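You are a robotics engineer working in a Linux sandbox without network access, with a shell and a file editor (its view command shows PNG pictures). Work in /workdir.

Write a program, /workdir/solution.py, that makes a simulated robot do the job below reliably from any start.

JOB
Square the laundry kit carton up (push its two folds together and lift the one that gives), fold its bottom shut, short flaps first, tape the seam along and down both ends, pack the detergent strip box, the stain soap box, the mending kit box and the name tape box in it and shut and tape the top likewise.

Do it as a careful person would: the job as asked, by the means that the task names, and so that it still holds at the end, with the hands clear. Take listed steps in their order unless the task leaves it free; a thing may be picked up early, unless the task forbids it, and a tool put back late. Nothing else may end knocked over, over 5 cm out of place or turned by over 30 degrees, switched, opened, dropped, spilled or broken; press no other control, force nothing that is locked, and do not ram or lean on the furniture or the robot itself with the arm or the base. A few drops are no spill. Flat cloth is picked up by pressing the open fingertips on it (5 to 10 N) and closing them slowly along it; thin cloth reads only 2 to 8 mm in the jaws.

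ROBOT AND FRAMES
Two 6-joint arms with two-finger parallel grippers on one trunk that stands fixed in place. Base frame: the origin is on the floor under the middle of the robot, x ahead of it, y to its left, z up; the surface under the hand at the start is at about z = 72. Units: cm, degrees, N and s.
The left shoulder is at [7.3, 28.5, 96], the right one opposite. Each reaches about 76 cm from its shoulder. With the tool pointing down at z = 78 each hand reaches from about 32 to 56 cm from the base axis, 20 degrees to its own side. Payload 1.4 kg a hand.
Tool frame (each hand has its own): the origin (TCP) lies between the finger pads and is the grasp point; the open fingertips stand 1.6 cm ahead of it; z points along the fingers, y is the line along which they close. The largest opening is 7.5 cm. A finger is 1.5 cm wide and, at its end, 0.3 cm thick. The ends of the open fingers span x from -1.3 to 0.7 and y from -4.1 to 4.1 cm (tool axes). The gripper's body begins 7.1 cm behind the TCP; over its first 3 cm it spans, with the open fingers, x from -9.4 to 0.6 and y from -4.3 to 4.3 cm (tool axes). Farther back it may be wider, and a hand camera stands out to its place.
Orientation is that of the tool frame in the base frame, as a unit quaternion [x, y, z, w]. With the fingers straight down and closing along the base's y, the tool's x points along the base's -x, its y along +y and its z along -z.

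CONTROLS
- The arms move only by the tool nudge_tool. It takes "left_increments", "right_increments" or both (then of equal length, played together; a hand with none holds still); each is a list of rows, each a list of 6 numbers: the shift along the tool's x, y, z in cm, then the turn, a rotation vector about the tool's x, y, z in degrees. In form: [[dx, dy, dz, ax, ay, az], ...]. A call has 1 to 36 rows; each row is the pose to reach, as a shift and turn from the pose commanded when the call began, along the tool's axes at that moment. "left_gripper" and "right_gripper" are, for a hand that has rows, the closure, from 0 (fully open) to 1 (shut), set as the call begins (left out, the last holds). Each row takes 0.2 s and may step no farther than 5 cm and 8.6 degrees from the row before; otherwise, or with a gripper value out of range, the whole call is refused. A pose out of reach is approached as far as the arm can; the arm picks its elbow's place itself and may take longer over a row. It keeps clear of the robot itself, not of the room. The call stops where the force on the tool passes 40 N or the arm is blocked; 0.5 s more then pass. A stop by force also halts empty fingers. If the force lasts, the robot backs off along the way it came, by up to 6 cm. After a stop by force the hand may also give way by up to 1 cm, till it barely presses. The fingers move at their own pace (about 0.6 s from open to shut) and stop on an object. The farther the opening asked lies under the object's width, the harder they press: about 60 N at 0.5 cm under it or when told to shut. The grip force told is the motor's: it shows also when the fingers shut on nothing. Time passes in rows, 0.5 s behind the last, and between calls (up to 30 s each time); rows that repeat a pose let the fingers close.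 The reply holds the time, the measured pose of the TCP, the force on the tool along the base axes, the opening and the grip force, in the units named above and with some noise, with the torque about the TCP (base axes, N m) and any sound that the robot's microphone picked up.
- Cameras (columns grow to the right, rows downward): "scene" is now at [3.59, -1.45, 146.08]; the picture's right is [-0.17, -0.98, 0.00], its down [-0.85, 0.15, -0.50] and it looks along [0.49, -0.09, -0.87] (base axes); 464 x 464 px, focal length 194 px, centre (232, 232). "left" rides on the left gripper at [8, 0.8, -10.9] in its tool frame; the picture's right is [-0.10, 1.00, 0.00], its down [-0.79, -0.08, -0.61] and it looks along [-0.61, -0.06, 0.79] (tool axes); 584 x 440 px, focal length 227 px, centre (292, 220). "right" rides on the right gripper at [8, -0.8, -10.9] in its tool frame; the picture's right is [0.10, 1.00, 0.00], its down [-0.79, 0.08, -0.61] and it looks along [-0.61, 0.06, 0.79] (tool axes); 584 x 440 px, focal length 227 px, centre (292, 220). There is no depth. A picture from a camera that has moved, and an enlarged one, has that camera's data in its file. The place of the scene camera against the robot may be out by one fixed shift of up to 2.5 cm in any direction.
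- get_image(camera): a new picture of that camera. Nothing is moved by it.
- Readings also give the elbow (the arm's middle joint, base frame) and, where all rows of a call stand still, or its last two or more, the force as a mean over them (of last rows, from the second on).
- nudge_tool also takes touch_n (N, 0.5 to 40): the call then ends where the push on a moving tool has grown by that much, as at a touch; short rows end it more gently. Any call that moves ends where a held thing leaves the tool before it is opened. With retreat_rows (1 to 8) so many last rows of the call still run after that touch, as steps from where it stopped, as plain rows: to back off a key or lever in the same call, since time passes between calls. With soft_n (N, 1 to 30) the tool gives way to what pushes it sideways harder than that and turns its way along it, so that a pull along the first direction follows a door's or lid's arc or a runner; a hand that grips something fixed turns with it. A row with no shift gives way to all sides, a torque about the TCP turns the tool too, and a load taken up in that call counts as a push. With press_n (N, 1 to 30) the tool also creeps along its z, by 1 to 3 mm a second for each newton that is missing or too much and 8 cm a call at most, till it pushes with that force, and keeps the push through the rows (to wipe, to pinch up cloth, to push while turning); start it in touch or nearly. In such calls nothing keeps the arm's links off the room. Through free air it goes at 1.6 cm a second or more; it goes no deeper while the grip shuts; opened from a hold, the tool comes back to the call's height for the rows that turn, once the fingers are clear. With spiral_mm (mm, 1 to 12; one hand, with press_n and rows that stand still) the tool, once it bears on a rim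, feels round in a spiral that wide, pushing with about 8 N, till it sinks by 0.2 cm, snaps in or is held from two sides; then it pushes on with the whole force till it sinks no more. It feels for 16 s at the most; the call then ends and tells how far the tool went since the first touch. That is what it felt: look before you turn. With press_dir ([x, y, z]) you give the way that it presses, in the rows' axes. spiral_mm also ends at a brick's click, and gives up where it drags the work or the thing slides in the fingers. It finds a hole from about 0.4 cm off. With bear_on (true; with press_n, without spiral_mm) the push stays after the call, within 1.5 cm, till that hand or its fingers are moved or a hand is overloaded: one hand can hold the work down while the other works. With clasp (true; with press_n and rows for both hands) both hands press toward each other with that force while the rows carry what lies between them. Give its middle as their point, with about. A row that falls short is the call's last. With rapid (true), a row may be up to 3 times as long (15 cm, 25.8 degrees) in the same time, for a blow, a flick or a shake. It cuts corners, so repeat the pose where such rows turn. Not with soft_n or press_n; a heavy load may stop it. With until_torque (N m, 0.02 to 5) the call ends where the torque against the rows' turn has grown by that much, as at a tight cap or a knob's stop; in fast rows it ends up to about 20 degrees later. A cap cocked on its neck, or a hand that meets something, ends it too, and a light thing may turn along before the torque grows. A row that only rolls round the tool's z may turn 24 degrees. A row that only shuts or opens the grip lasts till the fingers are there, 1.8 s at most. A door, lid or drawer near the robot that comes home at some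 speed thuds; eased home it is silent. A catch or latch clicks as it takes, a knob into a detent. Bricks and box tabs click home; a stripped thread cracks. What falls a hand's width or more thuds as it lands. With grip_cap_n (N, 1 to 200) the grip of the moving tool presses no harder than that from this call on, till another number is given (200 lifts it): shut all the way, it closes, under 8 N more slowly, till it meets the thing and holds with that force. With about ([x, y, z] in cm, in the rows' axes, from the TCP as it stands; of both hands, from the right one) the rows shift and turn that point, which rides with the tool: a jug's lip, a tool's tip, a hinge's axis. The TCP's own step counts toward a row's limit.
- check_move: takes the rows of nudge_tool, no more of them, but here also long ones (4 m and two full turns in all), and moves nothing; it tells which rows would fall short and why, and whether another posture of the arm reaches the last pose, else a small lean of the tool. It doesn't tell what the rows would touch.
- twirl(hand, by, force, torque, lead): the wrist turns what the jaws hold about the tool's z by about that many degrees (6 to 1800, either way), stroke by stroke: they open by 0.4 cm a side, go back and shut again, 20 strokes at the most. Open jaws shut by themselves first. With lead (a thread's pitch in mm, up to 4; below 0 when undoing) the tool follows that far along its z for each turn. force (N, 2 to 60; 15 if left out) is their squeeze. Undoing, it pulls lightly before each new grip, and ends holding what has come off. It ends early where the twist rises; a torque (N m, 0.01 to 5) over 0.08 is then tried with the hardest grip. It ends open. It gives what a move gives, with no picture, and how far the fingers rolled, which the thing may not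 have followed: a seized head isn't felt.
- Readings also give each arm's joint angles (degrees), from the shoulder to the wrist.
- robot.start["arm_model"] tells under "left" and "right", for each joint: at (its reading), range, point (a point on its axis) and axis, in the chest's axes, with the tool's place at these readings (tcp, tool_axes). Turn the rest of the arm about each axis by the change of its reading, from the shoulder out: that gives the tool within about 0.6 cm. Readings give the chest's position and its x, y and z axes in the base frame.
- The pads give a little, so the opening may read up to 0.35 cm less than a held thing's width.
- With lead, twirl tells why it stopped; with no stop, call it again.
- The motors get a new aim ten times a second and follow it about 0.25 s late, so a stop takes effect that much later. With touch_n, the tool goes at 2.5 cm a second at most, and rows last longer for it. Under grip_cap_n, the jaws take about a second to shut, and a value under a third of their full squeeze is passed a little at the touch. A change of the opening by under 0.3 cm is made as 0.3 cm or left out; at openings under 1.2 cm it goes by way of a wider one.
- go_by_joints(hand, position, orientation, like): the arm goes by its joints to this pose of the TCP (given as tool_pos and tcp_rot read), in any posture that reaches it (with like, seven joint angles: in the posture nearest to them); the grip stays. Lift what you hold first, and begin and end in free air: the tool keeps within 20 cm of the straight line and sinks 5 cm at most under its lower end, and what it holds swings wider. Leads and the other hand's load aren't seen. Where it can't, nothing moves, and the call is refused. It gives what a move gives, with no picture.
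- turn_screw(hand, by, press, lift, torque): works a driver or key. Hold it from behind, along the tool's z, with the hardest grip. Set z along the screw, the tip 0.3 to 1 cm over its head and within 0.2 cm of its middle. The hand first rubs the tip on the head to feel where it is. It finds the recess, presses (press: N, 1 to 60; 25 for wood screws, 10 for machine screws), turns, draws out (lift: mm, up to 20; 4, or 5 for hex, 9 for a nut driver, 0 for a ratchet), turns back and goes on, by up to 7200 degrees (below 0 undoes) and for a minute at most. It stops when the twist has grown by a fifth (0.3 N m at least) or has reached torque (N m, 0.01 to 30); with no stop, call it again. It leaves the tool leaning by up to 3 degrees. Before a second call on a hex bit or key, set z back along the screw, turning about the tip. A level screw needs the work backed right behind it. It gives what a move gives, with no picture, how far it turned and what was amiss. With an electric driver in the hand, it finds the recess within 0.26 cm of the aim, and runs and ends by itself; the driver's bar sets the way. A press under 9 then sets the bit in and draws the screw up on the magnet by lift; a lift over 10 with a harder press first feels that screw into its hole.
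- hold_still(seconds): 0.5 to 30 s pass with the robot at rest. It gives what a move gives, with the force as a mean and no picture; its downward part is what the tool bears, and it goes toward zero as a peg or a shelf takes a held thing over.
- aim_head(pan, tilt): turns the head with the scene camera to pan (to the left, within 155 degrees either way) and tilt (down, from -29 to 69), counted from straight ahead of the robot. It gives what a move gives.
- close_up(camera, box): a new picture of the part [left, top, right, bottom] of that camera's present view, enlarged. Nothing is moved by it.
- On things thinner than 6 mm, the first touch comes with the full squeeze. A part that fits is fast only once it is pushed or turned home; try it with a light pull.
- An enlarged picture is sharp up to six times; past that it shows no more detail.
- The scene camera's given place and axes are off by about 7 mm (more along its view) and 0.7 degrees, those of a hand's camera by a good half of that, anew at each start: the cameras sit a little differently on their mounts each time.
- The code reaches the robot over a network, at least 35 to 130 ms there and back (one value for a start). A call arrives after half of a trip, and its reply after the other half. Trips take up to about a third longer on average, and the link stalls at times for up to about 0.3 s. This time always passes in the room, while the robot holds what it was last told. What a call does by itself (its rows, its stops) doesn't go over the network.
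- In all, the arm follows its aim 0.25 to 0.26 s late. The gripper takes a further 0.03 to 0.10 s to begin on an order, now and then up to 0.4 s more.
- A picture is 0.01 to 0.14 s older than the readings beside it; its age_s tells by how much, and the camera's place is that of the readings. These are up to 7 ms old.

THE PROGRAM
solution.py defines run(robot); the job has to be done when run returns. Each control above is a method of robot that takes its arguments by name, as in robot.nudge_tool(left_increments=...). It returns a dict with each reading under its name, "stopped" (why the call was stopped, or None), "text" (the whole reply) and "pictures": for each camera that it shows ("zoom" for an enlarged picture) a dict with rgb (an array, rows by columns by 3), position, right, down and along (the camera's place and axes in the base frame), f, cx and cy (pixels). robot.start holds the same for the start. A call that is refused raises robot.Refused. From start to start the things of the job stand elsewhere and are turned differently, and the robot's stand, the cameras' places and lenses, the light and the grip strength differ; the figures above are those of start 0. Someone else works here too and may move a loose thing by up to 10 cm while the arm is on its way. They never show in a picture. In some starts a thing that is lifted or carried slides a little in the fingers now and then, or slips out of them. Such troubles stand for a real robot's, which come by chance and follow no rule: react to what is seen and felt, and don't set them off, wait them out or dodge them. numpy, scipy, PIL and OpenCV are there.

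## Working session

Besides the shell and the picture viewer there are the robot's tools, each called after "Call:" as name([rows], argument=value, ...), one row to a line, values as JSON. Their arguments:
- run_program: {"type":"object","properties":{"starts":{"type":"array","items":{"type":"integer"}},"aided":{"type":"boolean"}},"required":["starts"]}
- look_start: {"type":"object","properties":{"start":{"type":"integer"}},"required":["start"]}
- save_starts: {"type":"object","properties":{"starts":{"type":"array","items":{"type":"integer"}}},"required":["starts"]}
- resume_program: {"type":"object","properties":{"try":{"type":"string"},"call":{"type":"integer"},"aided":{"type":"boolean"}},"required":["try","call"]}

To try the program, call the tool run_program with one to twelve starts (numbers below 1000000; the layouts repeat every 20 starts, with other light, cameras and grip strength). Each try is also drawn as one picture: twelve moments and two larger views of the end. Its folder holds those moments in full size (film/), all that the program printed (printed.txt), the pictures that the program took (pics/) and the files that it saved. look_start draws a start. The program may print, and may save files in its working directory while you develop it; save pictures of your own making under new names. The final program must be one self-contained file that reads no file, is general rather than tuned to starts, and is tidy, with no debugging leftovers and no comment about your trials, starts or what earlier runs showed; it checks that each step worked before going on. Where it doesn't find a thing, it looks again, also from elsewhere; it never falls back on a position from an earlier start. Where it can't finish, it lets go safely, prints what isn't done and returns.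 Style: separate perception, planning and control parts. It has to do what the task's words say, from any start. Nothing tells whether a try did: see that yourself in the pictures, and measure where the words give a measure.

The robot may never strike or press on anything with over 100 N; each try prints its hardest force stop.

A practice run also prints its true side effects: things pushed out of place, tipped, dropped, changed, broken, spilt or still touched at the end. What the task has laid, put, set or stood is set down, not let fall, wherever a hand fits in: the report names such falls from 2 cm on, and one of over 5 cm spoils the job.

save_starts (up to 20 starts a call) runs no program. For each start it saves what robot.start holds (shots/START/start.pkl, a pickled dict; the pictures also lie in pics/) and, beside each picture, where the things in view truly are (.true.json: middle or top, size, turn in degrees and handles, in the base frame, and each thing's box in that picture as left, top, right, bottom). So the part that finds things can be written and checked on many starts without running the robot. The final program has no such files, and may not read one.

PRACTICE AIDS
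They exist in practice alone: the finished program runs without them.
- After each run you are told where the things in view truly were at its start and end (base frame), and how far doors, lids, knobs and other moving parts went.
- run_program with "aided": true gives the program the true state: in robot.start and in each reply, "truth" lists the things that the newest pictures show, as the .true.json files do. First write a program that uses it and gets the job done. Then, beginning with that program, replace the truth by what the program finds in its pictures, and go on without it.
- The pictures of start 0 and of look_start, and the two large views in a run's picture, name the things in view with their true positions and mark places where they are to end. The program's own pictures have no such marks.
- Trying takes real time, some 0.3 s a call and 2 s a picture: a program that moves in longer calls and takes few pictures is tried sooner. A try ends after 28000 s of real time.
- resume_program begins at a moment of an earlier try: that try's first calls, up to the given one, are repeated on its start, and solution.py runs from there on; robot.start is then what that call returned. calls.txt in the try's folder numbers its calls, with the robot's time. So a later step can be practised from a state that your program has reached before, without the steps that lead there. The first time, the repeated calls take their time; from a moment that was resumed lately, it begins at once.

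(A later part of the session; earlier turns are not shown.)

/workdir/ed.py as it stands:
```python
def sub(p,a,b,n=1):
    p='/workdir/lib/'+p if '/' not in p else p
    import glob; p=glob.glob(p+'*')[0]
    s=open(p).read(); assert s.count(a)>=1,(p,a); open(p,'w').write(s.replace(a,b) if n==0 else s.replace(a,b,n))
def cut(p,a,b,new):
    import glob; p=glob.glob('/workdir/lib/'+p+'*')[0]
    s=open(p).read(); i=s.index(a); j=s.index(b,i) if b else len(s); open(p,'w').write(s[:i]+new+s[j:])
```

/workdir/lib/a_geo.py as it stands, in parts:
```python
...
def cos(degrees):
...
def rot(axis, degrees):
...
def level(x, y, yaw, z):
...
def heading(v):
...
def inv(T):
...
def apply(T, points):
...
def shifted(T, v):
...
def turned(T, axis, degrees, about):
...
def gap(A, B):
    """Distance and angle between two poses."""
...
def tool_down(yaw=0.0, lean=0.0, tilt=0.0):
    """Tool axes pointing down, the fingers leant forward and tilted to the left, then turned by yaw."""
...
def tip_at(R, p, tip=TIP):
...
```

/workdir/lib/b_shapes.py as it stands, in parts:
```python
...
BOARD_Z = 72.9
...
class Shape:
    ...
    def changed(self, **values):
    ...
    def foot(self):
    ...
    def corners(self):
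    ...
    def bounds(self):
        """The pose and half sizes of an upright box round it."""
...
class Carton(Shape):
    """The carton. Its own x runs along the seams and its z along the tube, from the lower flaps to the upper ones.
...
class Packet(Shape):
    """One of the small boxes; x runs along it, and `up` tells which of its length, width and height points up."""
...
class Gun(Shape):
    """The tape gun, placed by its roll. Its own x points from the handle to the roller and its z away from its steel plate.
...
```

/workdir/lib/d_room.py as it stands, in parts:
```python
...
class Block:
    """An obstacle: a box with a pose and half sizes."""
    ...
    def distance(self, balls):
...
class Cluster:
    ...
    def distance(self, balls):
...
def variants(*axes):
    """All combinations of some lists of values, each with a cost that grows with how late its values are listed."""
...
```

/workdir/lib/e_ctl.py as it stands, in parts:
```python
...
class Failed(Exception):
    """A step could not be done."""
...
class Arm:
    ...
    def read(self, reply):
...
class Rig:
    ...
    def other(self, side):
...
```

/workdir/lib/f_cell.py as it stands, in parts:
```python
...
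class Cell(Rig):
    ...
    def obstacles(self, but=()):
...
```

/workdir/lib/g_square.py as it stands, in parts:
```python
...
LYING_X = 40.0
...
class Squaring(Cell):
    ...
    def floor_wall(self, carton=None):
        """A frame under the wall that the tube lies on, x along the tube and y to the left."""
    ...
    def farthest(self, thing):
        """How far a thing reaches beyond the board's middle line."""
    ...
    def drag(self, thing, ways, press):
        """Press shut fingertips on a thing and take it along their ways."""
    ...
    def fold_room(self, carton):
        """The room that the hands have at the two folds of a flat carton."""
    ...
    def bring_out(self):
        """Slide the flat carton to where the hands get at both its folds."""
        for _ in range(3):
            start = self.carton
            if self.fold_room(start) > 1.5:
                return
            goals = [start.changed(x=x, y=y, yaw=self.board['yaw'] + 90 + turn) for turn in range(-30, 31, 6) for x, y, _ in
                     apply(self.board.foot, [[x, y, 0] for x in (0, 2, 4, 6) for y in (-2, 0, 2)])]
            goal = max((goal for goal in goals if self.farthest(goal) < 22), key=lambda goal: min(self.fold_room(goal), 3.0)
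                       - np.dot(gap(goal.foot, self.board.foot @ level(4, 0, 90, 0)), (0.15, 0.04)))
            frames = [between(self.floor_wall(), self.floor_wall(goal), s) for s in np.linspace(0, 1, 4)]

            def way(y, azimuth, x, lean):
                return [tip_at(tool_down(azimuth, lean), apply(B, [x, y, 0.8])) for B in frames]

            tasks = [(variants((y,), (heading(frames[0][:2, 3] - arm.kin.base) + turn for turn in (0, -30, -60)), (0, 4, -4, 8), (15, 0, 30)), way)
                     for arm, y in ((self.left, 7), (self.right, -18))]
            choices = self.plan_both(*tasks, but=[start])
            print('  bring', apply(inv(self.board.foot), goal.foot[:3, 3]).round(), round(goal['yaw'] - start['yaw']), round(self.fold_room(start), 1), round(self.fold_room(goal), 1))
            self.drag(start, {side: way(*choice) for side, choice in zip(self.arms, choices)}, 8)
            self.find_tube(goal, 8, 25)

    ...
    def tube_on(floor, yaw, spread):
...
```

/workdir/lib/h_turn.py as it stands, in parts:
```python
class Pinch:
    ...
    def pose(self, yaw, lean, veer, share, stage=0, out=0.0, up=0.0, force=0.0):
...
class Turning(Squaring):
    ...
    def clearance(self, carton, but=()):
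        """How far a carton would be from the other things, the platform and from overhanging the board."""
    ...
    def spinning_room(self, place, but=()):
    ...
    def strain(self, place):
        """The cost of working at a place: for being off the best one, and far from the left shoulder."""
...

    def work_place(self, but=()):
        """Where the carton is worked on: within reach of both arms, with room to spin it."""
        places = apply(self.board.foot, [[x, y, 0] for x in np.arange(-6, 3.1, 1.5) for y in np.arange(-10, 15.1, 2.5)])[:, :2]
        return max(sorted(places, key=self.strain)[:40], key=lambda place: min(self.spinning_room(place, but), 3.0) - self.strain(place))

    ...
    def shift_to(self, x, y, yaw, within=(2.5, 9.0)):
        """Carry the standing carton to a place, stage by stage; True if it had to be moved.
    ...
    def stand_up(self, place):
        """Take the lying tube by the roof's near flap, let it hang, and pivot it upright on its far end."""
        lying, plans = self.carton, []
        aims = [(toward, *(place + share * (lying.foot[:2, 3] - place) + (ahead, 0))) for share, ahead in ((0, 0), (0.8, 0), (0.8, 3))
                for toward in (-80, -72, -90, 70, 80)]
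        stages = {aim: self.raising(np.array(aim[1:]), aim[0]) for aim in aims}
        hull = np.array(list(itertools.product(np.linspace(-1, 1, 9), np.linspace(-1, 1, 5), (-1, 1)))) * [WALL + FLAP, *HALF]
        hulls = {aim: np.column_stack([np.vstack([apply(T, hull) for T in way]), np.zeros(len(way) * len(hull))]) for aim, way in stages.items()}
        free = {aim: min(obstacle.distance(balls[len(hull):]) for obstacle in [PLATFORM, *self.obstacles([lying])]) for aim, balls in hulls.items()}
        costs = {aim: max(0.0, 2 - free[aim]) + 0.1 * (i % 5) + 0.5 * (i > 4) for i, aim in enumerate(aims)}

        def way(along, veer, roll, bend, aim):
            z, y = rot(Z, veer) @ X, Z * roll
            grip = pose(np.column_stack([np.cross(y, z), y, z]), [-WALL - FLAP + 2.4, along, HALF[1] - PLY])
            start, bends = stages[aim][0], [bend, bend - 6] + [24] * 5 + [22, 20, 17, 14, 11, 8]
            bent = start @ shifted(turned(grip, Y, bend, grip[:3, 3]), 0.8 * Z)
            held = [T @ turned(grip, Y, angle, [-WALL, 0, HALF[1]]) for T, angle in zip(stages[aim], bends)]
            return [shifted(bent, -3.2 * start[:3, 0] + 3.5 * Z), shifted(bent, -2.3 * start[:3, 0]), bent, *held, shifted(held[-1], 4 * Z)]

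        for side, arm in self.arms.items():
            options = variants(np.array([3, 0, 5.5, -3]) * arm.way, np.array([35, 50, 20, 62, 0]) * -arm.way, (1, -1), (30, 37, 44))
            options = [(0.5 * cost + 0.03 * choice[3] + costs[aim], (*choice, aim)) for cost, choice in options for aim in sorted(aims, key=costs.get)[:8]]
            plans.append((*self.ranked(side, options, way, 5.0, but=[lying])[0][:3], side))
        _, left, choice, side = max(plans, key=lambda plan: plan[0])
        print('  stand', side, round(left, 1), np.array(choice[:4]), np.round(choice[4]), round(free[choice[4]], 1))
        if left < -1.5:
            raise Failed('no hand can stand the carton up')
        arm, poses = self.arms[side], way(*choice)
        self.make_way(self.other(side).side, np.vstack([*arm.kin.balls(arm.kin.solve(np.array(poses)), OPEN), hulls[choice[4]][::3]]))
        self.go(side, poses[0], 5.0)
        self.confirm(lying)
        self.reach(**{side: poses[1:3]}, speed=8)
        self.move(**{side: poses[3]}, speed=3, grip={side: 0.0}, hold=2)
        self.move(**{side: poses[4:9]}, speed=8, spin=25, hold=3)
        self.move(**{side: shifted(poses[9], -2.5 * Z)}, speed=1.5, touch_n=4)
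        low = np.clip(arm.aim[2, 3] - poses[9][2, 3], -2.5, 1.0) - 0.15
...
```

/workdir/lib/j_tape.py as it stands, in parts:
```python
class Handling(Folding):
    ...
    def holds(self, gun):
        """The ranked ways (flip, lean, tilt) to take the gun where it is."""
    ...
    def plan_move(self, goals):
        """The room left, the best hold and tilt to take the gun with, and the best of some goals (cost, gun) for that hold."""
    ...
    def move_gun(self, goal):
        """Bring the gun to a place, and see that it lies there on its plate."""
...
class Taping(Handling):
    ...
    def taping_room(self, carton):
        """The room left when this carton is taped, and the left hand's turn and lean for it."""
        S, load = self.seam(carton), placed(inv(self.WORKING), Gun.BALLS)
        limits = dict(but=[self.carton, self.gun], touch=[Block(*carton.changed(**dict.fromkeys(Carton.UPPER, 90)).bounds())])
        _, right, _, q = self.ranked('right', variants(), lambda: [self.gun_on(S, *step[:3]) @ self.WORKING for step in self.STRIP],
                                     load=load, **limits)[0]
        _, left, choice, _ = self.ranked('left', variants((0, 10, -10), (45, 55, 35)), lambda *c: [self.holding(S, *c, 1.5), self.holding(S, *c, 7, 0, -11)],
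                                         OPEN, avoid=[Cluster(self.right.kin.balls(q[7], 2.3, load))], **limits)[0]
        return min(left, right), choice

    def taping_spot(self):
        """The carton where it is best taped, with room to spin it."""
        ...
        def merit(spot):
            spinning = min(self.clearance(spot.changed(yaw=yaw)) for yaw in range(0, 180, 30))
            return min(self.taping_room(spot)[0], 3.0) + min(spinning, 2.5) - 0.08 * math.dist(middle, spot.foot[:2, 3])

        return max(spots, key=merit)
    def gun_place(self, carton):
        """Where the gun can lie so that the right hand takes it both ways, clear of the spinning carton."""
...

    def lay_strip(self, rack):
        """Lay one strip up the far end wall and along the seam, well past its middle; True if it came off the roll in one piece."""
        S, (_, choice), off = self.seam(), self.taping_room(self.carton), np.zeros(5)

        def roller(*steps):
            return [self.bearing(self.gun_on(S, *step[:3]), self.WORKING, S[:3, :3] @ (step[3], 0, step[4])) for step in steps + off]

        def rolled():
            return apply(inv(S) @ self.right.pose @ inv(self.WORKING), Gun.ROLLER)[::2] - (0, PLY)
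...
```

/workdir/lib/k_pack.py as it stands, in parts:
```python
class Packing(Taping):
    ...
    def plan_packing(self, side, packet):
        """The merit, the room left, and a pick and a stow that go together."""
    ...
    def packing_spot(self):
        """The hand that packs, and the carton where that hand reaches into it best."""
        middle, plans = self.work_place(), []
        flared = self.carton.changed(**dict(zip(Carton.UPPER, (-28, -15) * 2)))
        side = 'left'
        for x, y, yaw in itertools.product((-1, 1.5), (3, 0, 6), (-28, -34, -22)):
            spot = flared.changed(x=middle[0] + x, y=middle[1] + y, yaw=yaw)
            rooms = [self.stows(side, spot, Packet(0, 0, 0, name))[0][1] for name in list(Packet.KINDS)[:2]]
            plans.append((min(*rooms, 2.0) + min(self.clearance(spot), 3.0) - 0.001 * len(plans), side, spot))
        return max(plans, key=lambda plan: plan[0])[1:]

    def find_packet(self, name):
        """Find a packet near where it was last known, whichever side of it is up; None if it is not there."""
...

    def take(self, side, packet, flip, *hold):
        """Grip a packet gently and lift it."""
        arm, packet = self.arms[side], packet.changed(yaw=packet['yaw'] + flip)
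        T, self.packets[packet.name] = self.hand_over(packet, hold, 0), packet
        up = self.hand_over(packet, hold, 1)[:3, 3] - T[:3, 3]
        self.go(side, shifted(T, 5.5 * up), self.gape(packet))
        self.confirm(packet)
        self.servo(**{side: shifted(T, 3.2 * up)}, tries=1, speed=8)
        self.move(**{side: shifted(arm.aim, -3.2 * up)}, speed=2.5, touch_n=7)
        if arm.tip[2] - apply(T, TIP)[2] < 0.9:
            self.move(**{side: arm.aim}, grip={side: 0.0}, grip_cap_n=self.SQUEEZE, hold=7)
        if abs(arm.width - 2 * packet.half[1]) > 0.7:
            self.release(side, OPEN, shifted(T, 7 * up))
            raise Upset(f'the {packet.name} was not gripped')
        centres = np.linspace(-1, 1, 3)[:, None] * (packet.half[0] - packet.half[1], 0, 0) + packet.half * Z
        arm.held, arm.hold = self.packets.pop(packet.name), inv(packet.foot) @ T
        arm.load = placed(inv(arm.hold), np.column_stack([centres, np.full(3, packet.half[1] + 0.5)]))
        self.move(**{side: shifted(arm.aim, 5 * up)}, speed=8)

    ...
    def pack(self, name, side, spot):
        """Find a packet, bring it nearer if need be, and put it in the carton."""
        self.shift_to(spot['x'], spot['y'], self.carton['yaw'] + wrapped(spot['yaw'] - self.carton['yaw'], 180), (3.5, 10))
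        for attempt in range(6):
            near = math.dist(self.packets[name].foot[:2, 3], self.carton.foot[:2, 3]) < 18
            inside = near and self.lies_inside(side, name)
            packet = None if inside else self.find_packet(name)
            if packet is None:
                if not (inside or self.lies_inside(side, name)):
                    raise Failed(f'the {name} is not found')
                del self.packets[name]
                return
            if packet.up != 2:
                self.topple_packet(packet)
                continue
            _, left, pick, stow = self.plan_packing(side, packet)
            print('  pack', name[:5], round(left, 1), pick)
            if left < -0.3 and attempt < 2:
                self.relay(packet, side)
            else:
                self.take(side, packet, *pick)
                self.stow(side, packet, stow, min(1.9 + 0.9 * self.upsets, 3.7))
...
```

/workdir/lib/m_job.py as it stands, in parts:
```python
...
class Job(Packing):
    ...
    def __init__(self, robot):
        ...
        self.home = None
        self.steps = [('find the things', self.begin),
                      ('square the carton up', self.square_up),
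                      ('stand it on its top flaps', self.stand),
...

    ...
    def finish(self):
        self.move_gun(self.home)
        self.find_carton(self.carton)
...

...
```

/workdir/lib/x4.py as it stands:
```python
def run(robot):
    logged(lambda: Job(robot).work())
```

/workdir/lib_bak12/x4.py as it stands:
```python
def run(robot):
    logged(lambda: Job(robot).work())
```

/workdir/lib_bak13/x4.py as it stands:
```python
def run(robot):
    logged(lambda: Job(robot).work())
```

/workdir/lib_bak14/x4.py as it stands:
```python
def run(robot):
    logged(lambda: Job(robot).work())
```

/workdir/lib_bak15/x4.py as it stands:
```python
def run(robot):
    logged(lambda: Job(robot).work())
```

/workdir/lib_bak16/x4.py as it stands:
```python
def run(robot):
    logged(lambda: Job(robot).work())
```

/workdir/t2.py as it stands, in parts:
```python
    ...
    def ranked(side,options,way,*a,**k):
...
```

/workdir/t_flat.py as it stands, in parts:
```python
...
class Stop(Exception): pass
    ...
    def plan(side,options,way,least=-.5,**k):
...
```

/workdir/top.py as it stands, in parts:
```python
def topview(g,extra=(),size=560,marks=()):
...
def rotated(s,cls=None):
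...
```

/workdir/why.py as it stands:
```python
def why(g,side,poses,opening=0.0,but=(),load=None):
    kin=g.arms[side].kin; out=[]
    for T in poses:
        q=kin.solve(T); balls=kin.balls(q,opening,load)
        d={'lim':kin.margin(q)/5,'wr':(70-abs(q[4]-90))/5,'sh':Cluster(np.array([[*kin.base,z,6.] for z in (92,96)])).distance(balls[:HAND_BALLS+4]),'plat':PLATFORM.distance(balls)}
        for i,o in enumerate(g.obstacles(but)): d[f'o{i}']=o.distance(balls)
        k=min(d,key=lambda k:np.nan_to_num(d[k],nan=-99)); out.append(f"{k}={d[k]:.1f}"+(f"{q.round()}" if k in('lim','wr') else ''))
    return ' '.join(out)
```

```bash
cd /workdir; cat > t.py <<'E'
from ed import *
sub('g_','''for turn in range(-30, 31, 6) for x, y, _ in''','''for turn in range(-28, 29, 4) for x, y, _ in''')
sub('g_','''if self.farthest(goal) < 22), key=lambda goal: min(self.fold_room(goal), 3.0)
                       - np.dot(gap(goal.foot, self.board.foot @ level(4, 0, 90, 0)), (0.15, 0.04)))''','''if self.farthest(goal) < 22.5), key=lambda goal: min(self.fold_room(goal), 2.8)
                       - np.dot(gap(goal.foot, self.board.foot @ level(7, 0, 90, 0)), (0.3, 0.04)))''')
sub('h_','np.arange(-10, 15.1, 2.5)','np.arange(-10, 12.6, 2.5)')
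sub('h_','max(0.0, 2 - free[aim]) + 0.1 * (i % 5) + 0.5 * (i > 4)','max(0.0, 2 - free[aim]) + 0.1 * (i % 5) + 1.0 * (i > 4)')
sub('k_','''    def take(self, side, packet, flip, *hold):''','''    def pull(self, packet, toward, distance):
        """Drag a packet some way toward a heading, or as near to that heading as the other things allow."""
        def moved(veer):
            x, y, _ = packet.foot[:3, 3] + rot(Z, toward + veer) @ X * distance / cos(veer)
            return packet.changed(x=x, y=y)

        def crowded(there):
            free = min(other.distance(np.column_stack([there.corners(), np.zeros(8)])) for other in self.obstacles([packet]))
            beyond = (np.abs(apply(inv(self.board.foot), there.foot[:3, 3])[:2]) - (14, 41)).max()
            return max(0.0, 2 - free) + 2 * max(0.0, beyond)

        def way(veer, yaw, lean):
            lead = (packet.half[0] - 1.4) * math.tanh(3 * cos(toward + veer - packet['yaw']))
            return [tip_at(tool_down(yaw, lean), apply(there.foot, [lead, 0, 2 * packet.half[2]])) for there in (packet, moved(veer))]

        plans = []
        for side, arm in self.arms.items():
            options = variants((0, 20, -20, 40, -40), (heading(packet.foot[:2, 3] - arm.kin.base),), (20, 30, 40, 48, 55))
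            plans.append((*self.ranked(side, [(cost + crowded(moved(c[0])), c) for cost, c in options], way, but=[packet])[0][:3], side))
        _, left, choice, side = max(plans, key=lambda plan: plan[0])
        print('  pull', packet.name[:5], side, round(left, 1), np.round(choice), round(distance, 1), round(crowded(moved(choice[0])), 1))
        if left < -1.0:
            raise Failed(f'the {packet.name} is out of reach')
        self.drag(packet, {side: way(*choice)}, 5)
        self.packets[packet.name] = moved(choice[0])

    def clear_work_place(self):
        """Drag the packets aside if they leave the carton no good place."""
        place = self.work_place(self.packets.values())
        if self.place_merit(self.work_place()) > self.place_merit(place, self.packets.values()) - 1.5:
            return
        for name in self.packets:
            for _ in range(3):
                packet = self.packets[name]
                lack = -Block(*packet.bounds()).distance(np.array([[*place, BOARD_Z + 1, 15.0]]))
                if lack < 0.5:
                    break
                self.pull(packet, heading(packet.foot[:2, 3] - place), lack + 1)
                self.find_packet(name)

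    def take(self, side, packet, flip, *hold):''')
sub('h_','''    def work_place(self, but=()):''','''    def place_merit(self, place, but=()):
        return min(self.spinning_room(place, but), 3.0) - self.strain(place)

    def work_place(self, but=()):''')
sub('h_','key=lambda place: min(self.spinning_room(place, but), 3.0) - self.strain(place))','key=lambda place: self.place_merit(place, but))')
sub('k_','''        if left < -1.5:
            raise Failed(f'the {packet.name} is out of reach')
        spots = [packet''','''        if left < -0.6:
            return self.pull(packet, heading(self.arms[packer].kin.base - packet.foot[:2, 3]), 8)
        spots = [packet''')
sub('k_','''        side = 'left'
        for x, y, yaw in itertools.product((-1, 1.5), (3, 0, 6), (-28, -34, -22)):
''','''        places = np.array([middle] + [packet.foot[:2, 3] for packet in self.packets.values()])
        side = min(self.arms, key=lambda side: np.linalg.norm(places - self.arms[side].kin.base, axis=1).sum())
        for x, y, yaw in itertools.product((-1, 1.5), (3, 0, 6), (-28, -34, -22)) if side == 'left' else ((0, 0, -14), (1.5, 0, -14)):
''')
sub('k_','for attempt in range(6):','for attempt in range(8):')
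sub('k_','if left < -0.3 and attempt < 2:','if left < -0.3 and attempt < 2 or left < -1.5:')
sub('m_','''                      ('square the carton up', self.square_up),''','''                      ('clear a place to work', self.clear_work_place),
                      ('square the carton up', self.square_up),''')
sub('j_','''        return min(left, right), choice
''','''        return min(left, right), choice
''')
sub('j_','''            spinning = min(self.clearance(spot.changed(yaw=yaw)) for yaw in range(0, 180, 30))
            return min(self.taping_room(spot)[0], 3.0) + min(spinning, 2.5) - 0.08 * math.dist(middle, spot.foot[:2, 3])''',
'''            spinning = min(self.clearance(spot.changed(yaw=yaw)) for yaw in range(0, 180, 30))
            far = max(0.0, math.dist(spot.foot[:2, 3], self.left.kin.base) - 54)
            return min(self.taping_room(spot)[0], 3.0) + min(spinning, 2.5) - 0.08 * math.dist(middle, spot.foot[:2, 3]) - 0.6 * far''')
sub('j_','''    def lay_strip(self''','''    def resting_place(self, home):
        """A place for the gun close to where it lay at first, where the hand has room to let go of it."""
        middle = apply(home.foot, [-3.6, -1, 0])
        places = [(0.08 * abs(turn) + 0.6 * abs(out), shifted(turned(home.foot, Z, turn, middle), out * self.board.foot[:3, 0]))
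                  for turn in (0, 8, -8, 15, -15) for out in (0, 1.5)]
        guns = [(cost, Gun(*T[:2, 3], heading(T[:3, 0]))) for cost, T in places]
        return max(guns, key=lambda option: min(max(left for _, left, choice, _ in self.holds(option[1]) if not choice[2]), 3.0) - option[0])[1]

    def lay_strip(self''')
sub('m_','self.move_gun(self.home)','self.move_gun(self.resting_place(self.home))')
E
python3 t.py; cat > t3.py <<'E'
exec(open('/workdir/t_flat.py').read().split("if __name__")[0]); exec(open('why.py').read())
def mock(g):
    g.drag=lambda *a:None; g.find_packet=lambda n:g.packets[n]
    def ft(e,*a,**k): g.carton=e
    g.find_tube=g.find_carton=ft
    def carry(*a): print('c',end='')
    g.carry=carry; ps=g.plan_shift
    def plan_shift(a,b):
        r=ps(a,b); print(f"[{b['yaw']-a['yaw']:.0f}:{r[0]:.1f}]",end=''); return r
    g.plan_shift=plan_shift
def dry(s):
    g=rotated(s); mock(g); print('==',s); g.home=g.gun; ims=[]
    g.clear_work_place(); g.bring_out(); ims.append(topview(g,size=400))
    B=g.floor_wall(); B=B@pose(p=[np.clip((LYING_X - B[0, 3]) / B[0, 0], 0, max(0.0, 19.8 - g.farthest(g.carton))),0,0])
    g.carton=g.tube_on(B[:3,3],g.carton['yaw'],90); g.make_way=stop; p=g.work_place()
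    try: g.stand_up(p)
    except Stop: pass
    g.carton=Carton(*p,-19,'stilts',**dict.fromkeys(Carton.UPPER,90)); print('  place',p.round(),apply(inv(g.board.foot),[*p,0])[:2].round(1),round(g.spinning_room(p),1))
    for stance in ('stilts','upright'):
        g.carton=Carton(*p,-19,stance,**dict.fromkeys(Carton.UPPER,90))
        spot=g.taping_spot(); print('  tape',spot.foot[:2,3].round(),spot['yaw'],round(g.taping_room(spot)[0],1),end=' ')
        if stance=='stilts':
            rack=g.gun_place(spot); print('rack',np.round(list(rack.values.values())),round(g.plan_move([(0,rack)])[0],1),end=' '); g.gun=rack
        try:
            for t in (0,-180): g.shift_to(spot['x'],spot['y'],spot['yaw']+t)
        except Failed as e: print(e)
        print()
        if stance=='stilts':
            g.carton=Carton(*p,0,'upright'); side,sp=g.packing_spot(); g.carton=sp; print('  fill',side,sp.foot[:2,3].round(),sp['yaw'],end=' '); ims.append(topview(g,size=400))
            for n in Packet.KINDS:
                print(n[:4],round(g.plan_packing(side,g.packets[n])[1],1),end=' '); del g.packets[n]
            print()
    r=g.resting_place(g.home); print('  home',np.round(gap(r.foot,g.home.foot),1),round(g.plan_move([(0,r)])[0],1))
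    return np.vstack(ims)
cv2.imwrite('v/m.png',np.hstack([dry(s) for s in eval(sys.argv[1])]))
E
time python3 t3.py "(0,9,10,16)"
```

```text
== 0
  pull deter right 3.1 [20. 15. 20.] 6.2 0.1
  pull mendi right 2.5 [-20.  32.  20.] 7.0 1.5
  bring [4. 2. 0.] 20 -3.7 2.6
  stand right 1.4 [ 3. 35. -1. 44.] [-80.  39. -21.] 1.5
  place [ 34. -15.] [-6.  12.5] 1.8
  tape [ 34. -15.] -42 4.0 rack [ 24. -45.  41.] 2.2 [-23:4.0]c[-90:4.0]c[-90:4.0]c
  fill right [ 36. -15.] -14 dete -1.2 stai -99.0 mend -5.1 name 0.4 
  tape [ 38. -13.] -66 3.2 [-47:0.1]c[-90:0.3]c[-90:4.0]c
  home [0. 0.] -1.7
== 9
  pull mendi right 3.6 [-40.  37.  20.] 6.6 2.2
  bring [2. 0. 0.] 20 -2.9 3.8
  stand right -0.0 [ 3. 35. -1. 37.] [-80.  36. -16.] 0.2
  place [ 36. -16.] [-4.5 12.5] 3.4
  tape [ 36. -16.] -42 3.8 rack [ 20. -47.  27.] 1.1 [-23:4.0]c[-90:4.0]c[-90:4.0]c
  fill right [ 38. -16.] -14 dete -5.3 stai -99.0 mend 1.1 name 0.9 
  tape [ 39. -13.] -66 3.4 [-47:-0.9][-33:4.0]c[-14:4.0]c[-90:-0.0][-63:3.5]c[-58:4.0]c[-58:-1.7][-41:4.0]c[-18:3.5]c
  home [ 1. 15.] 1.3
== 10
  bring [4. 0. 0.] 20 -3.4 2.9
  stand right 1.6 [ 3. 35. -1. 44.] [-80.  39. -22.] 1.8
  place [ 35. -17.] [-4.5 10. ] 3.3
  tape [ 35. -17.] -42 3.7 rack [ 27. -44.  44.] 2.2 [-23:4.0]c[-90:3.8]c[-90:4.0]c
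  fill right [ 36. -17.] -14 dete -3.8 stai -99.0 mend -2.0 name 2.5 
  tape [ 36. -15.] -66 3.0 [-47:-0.2][-33:4.0]c[-14:3.5]c[-90:1.0]c[-90:4.0]c
  home [0. 0.] -1.6
== 16
  stand right 1.2 [-3. 50. -1. 44.] [-80.  36. -10.] 1.3
  place [ 36. -10.] [0.  7.5] 5.4
  tape [ 36. -13.] -42 3.6 rack [ 38. -50.  18.] 3.9 [-23:4.0]c[-90:4.0]c[-90:4.0]c
  fill left [35. -7.] -28 dete 1.7 stai 2.4 mend 2.4 name 2.1 
  tape [ 36. -13.] -50 3.7 [-31:3.9]c[-90:3.7]c[-90:3.6]c
  home [0. 0.] 3.9
real	0m30.920s
user	0m31.024s
sys	0m0.084s
```

View /workdir/v/m.png

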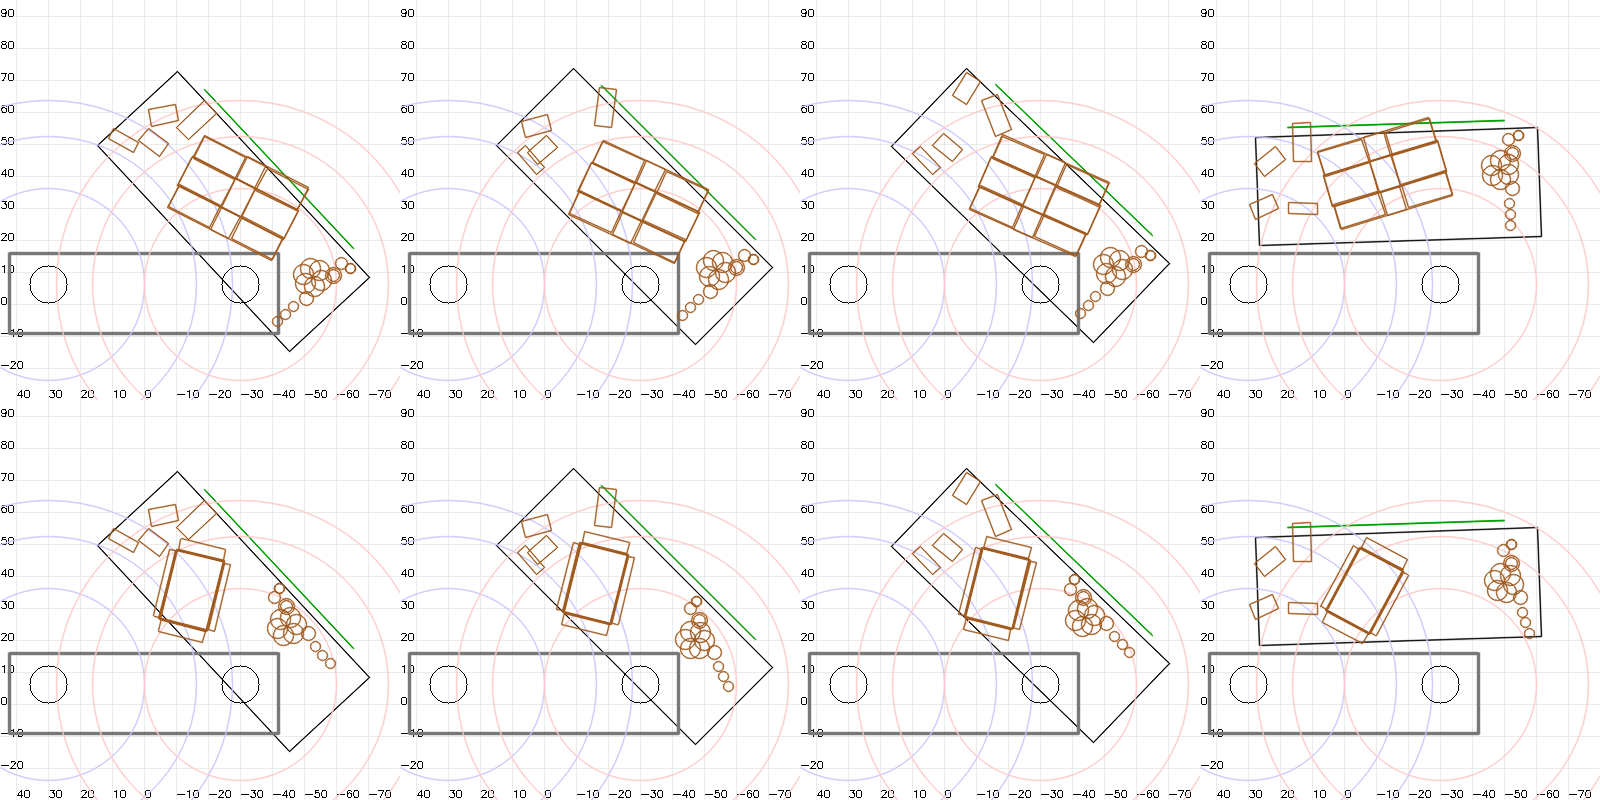

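```bash
cd /workdir; ls; wc -l lib/*.py; cat mkj; cat x4.py 2>/dev/null | head -30
```

```text
cam.pkl
dev
dry.py
e1.py
ed.py
lib
lib_bak10
lib_bak11
lib_bak12
lib_bak13
lib_bak14
lib_bak15
lib_bak16
mk
mk.sh
mkj
mont.py
off.py
pics
runs
sh.py
shots
solution.py
start0
t.py
t1.py
t2.py
t3.py
t_az.py
t_cam.py
t_cam2.py
t_cam3.py
t_first.py
t_fl.py
t_flat.py
t_gun.py
t_place.py
t_spot.py
t_su.py
t_things.py
top.py
tr.py
v
why.py
   247 lib/a_geo.py
   156 lib/b_shapes.py
   344 lib/c_see.py
   148 lib/d_room.py
   151 lib/dbg.py
   206 lib/e_ctl.py
   325 lib/f_cell.py
   191 lib/g_square.py
   235 lib/h_turn.py
   188 lib/i_flaps.py
   284 lib/j_tape.py
   238 lib/k_pack.py
   105 lib/m_job.py
    26 lib/x1.py
     9 lib/x2.py
    21 lib/x3.py
     2 lib/x4.py
  2876 total
#!/bin/bash
cd /workdir; ./mk a_ b_ c_ d_ e_ f_ g_ h_ i_ j_ k_ m_ dbg ${1:-x4}
```

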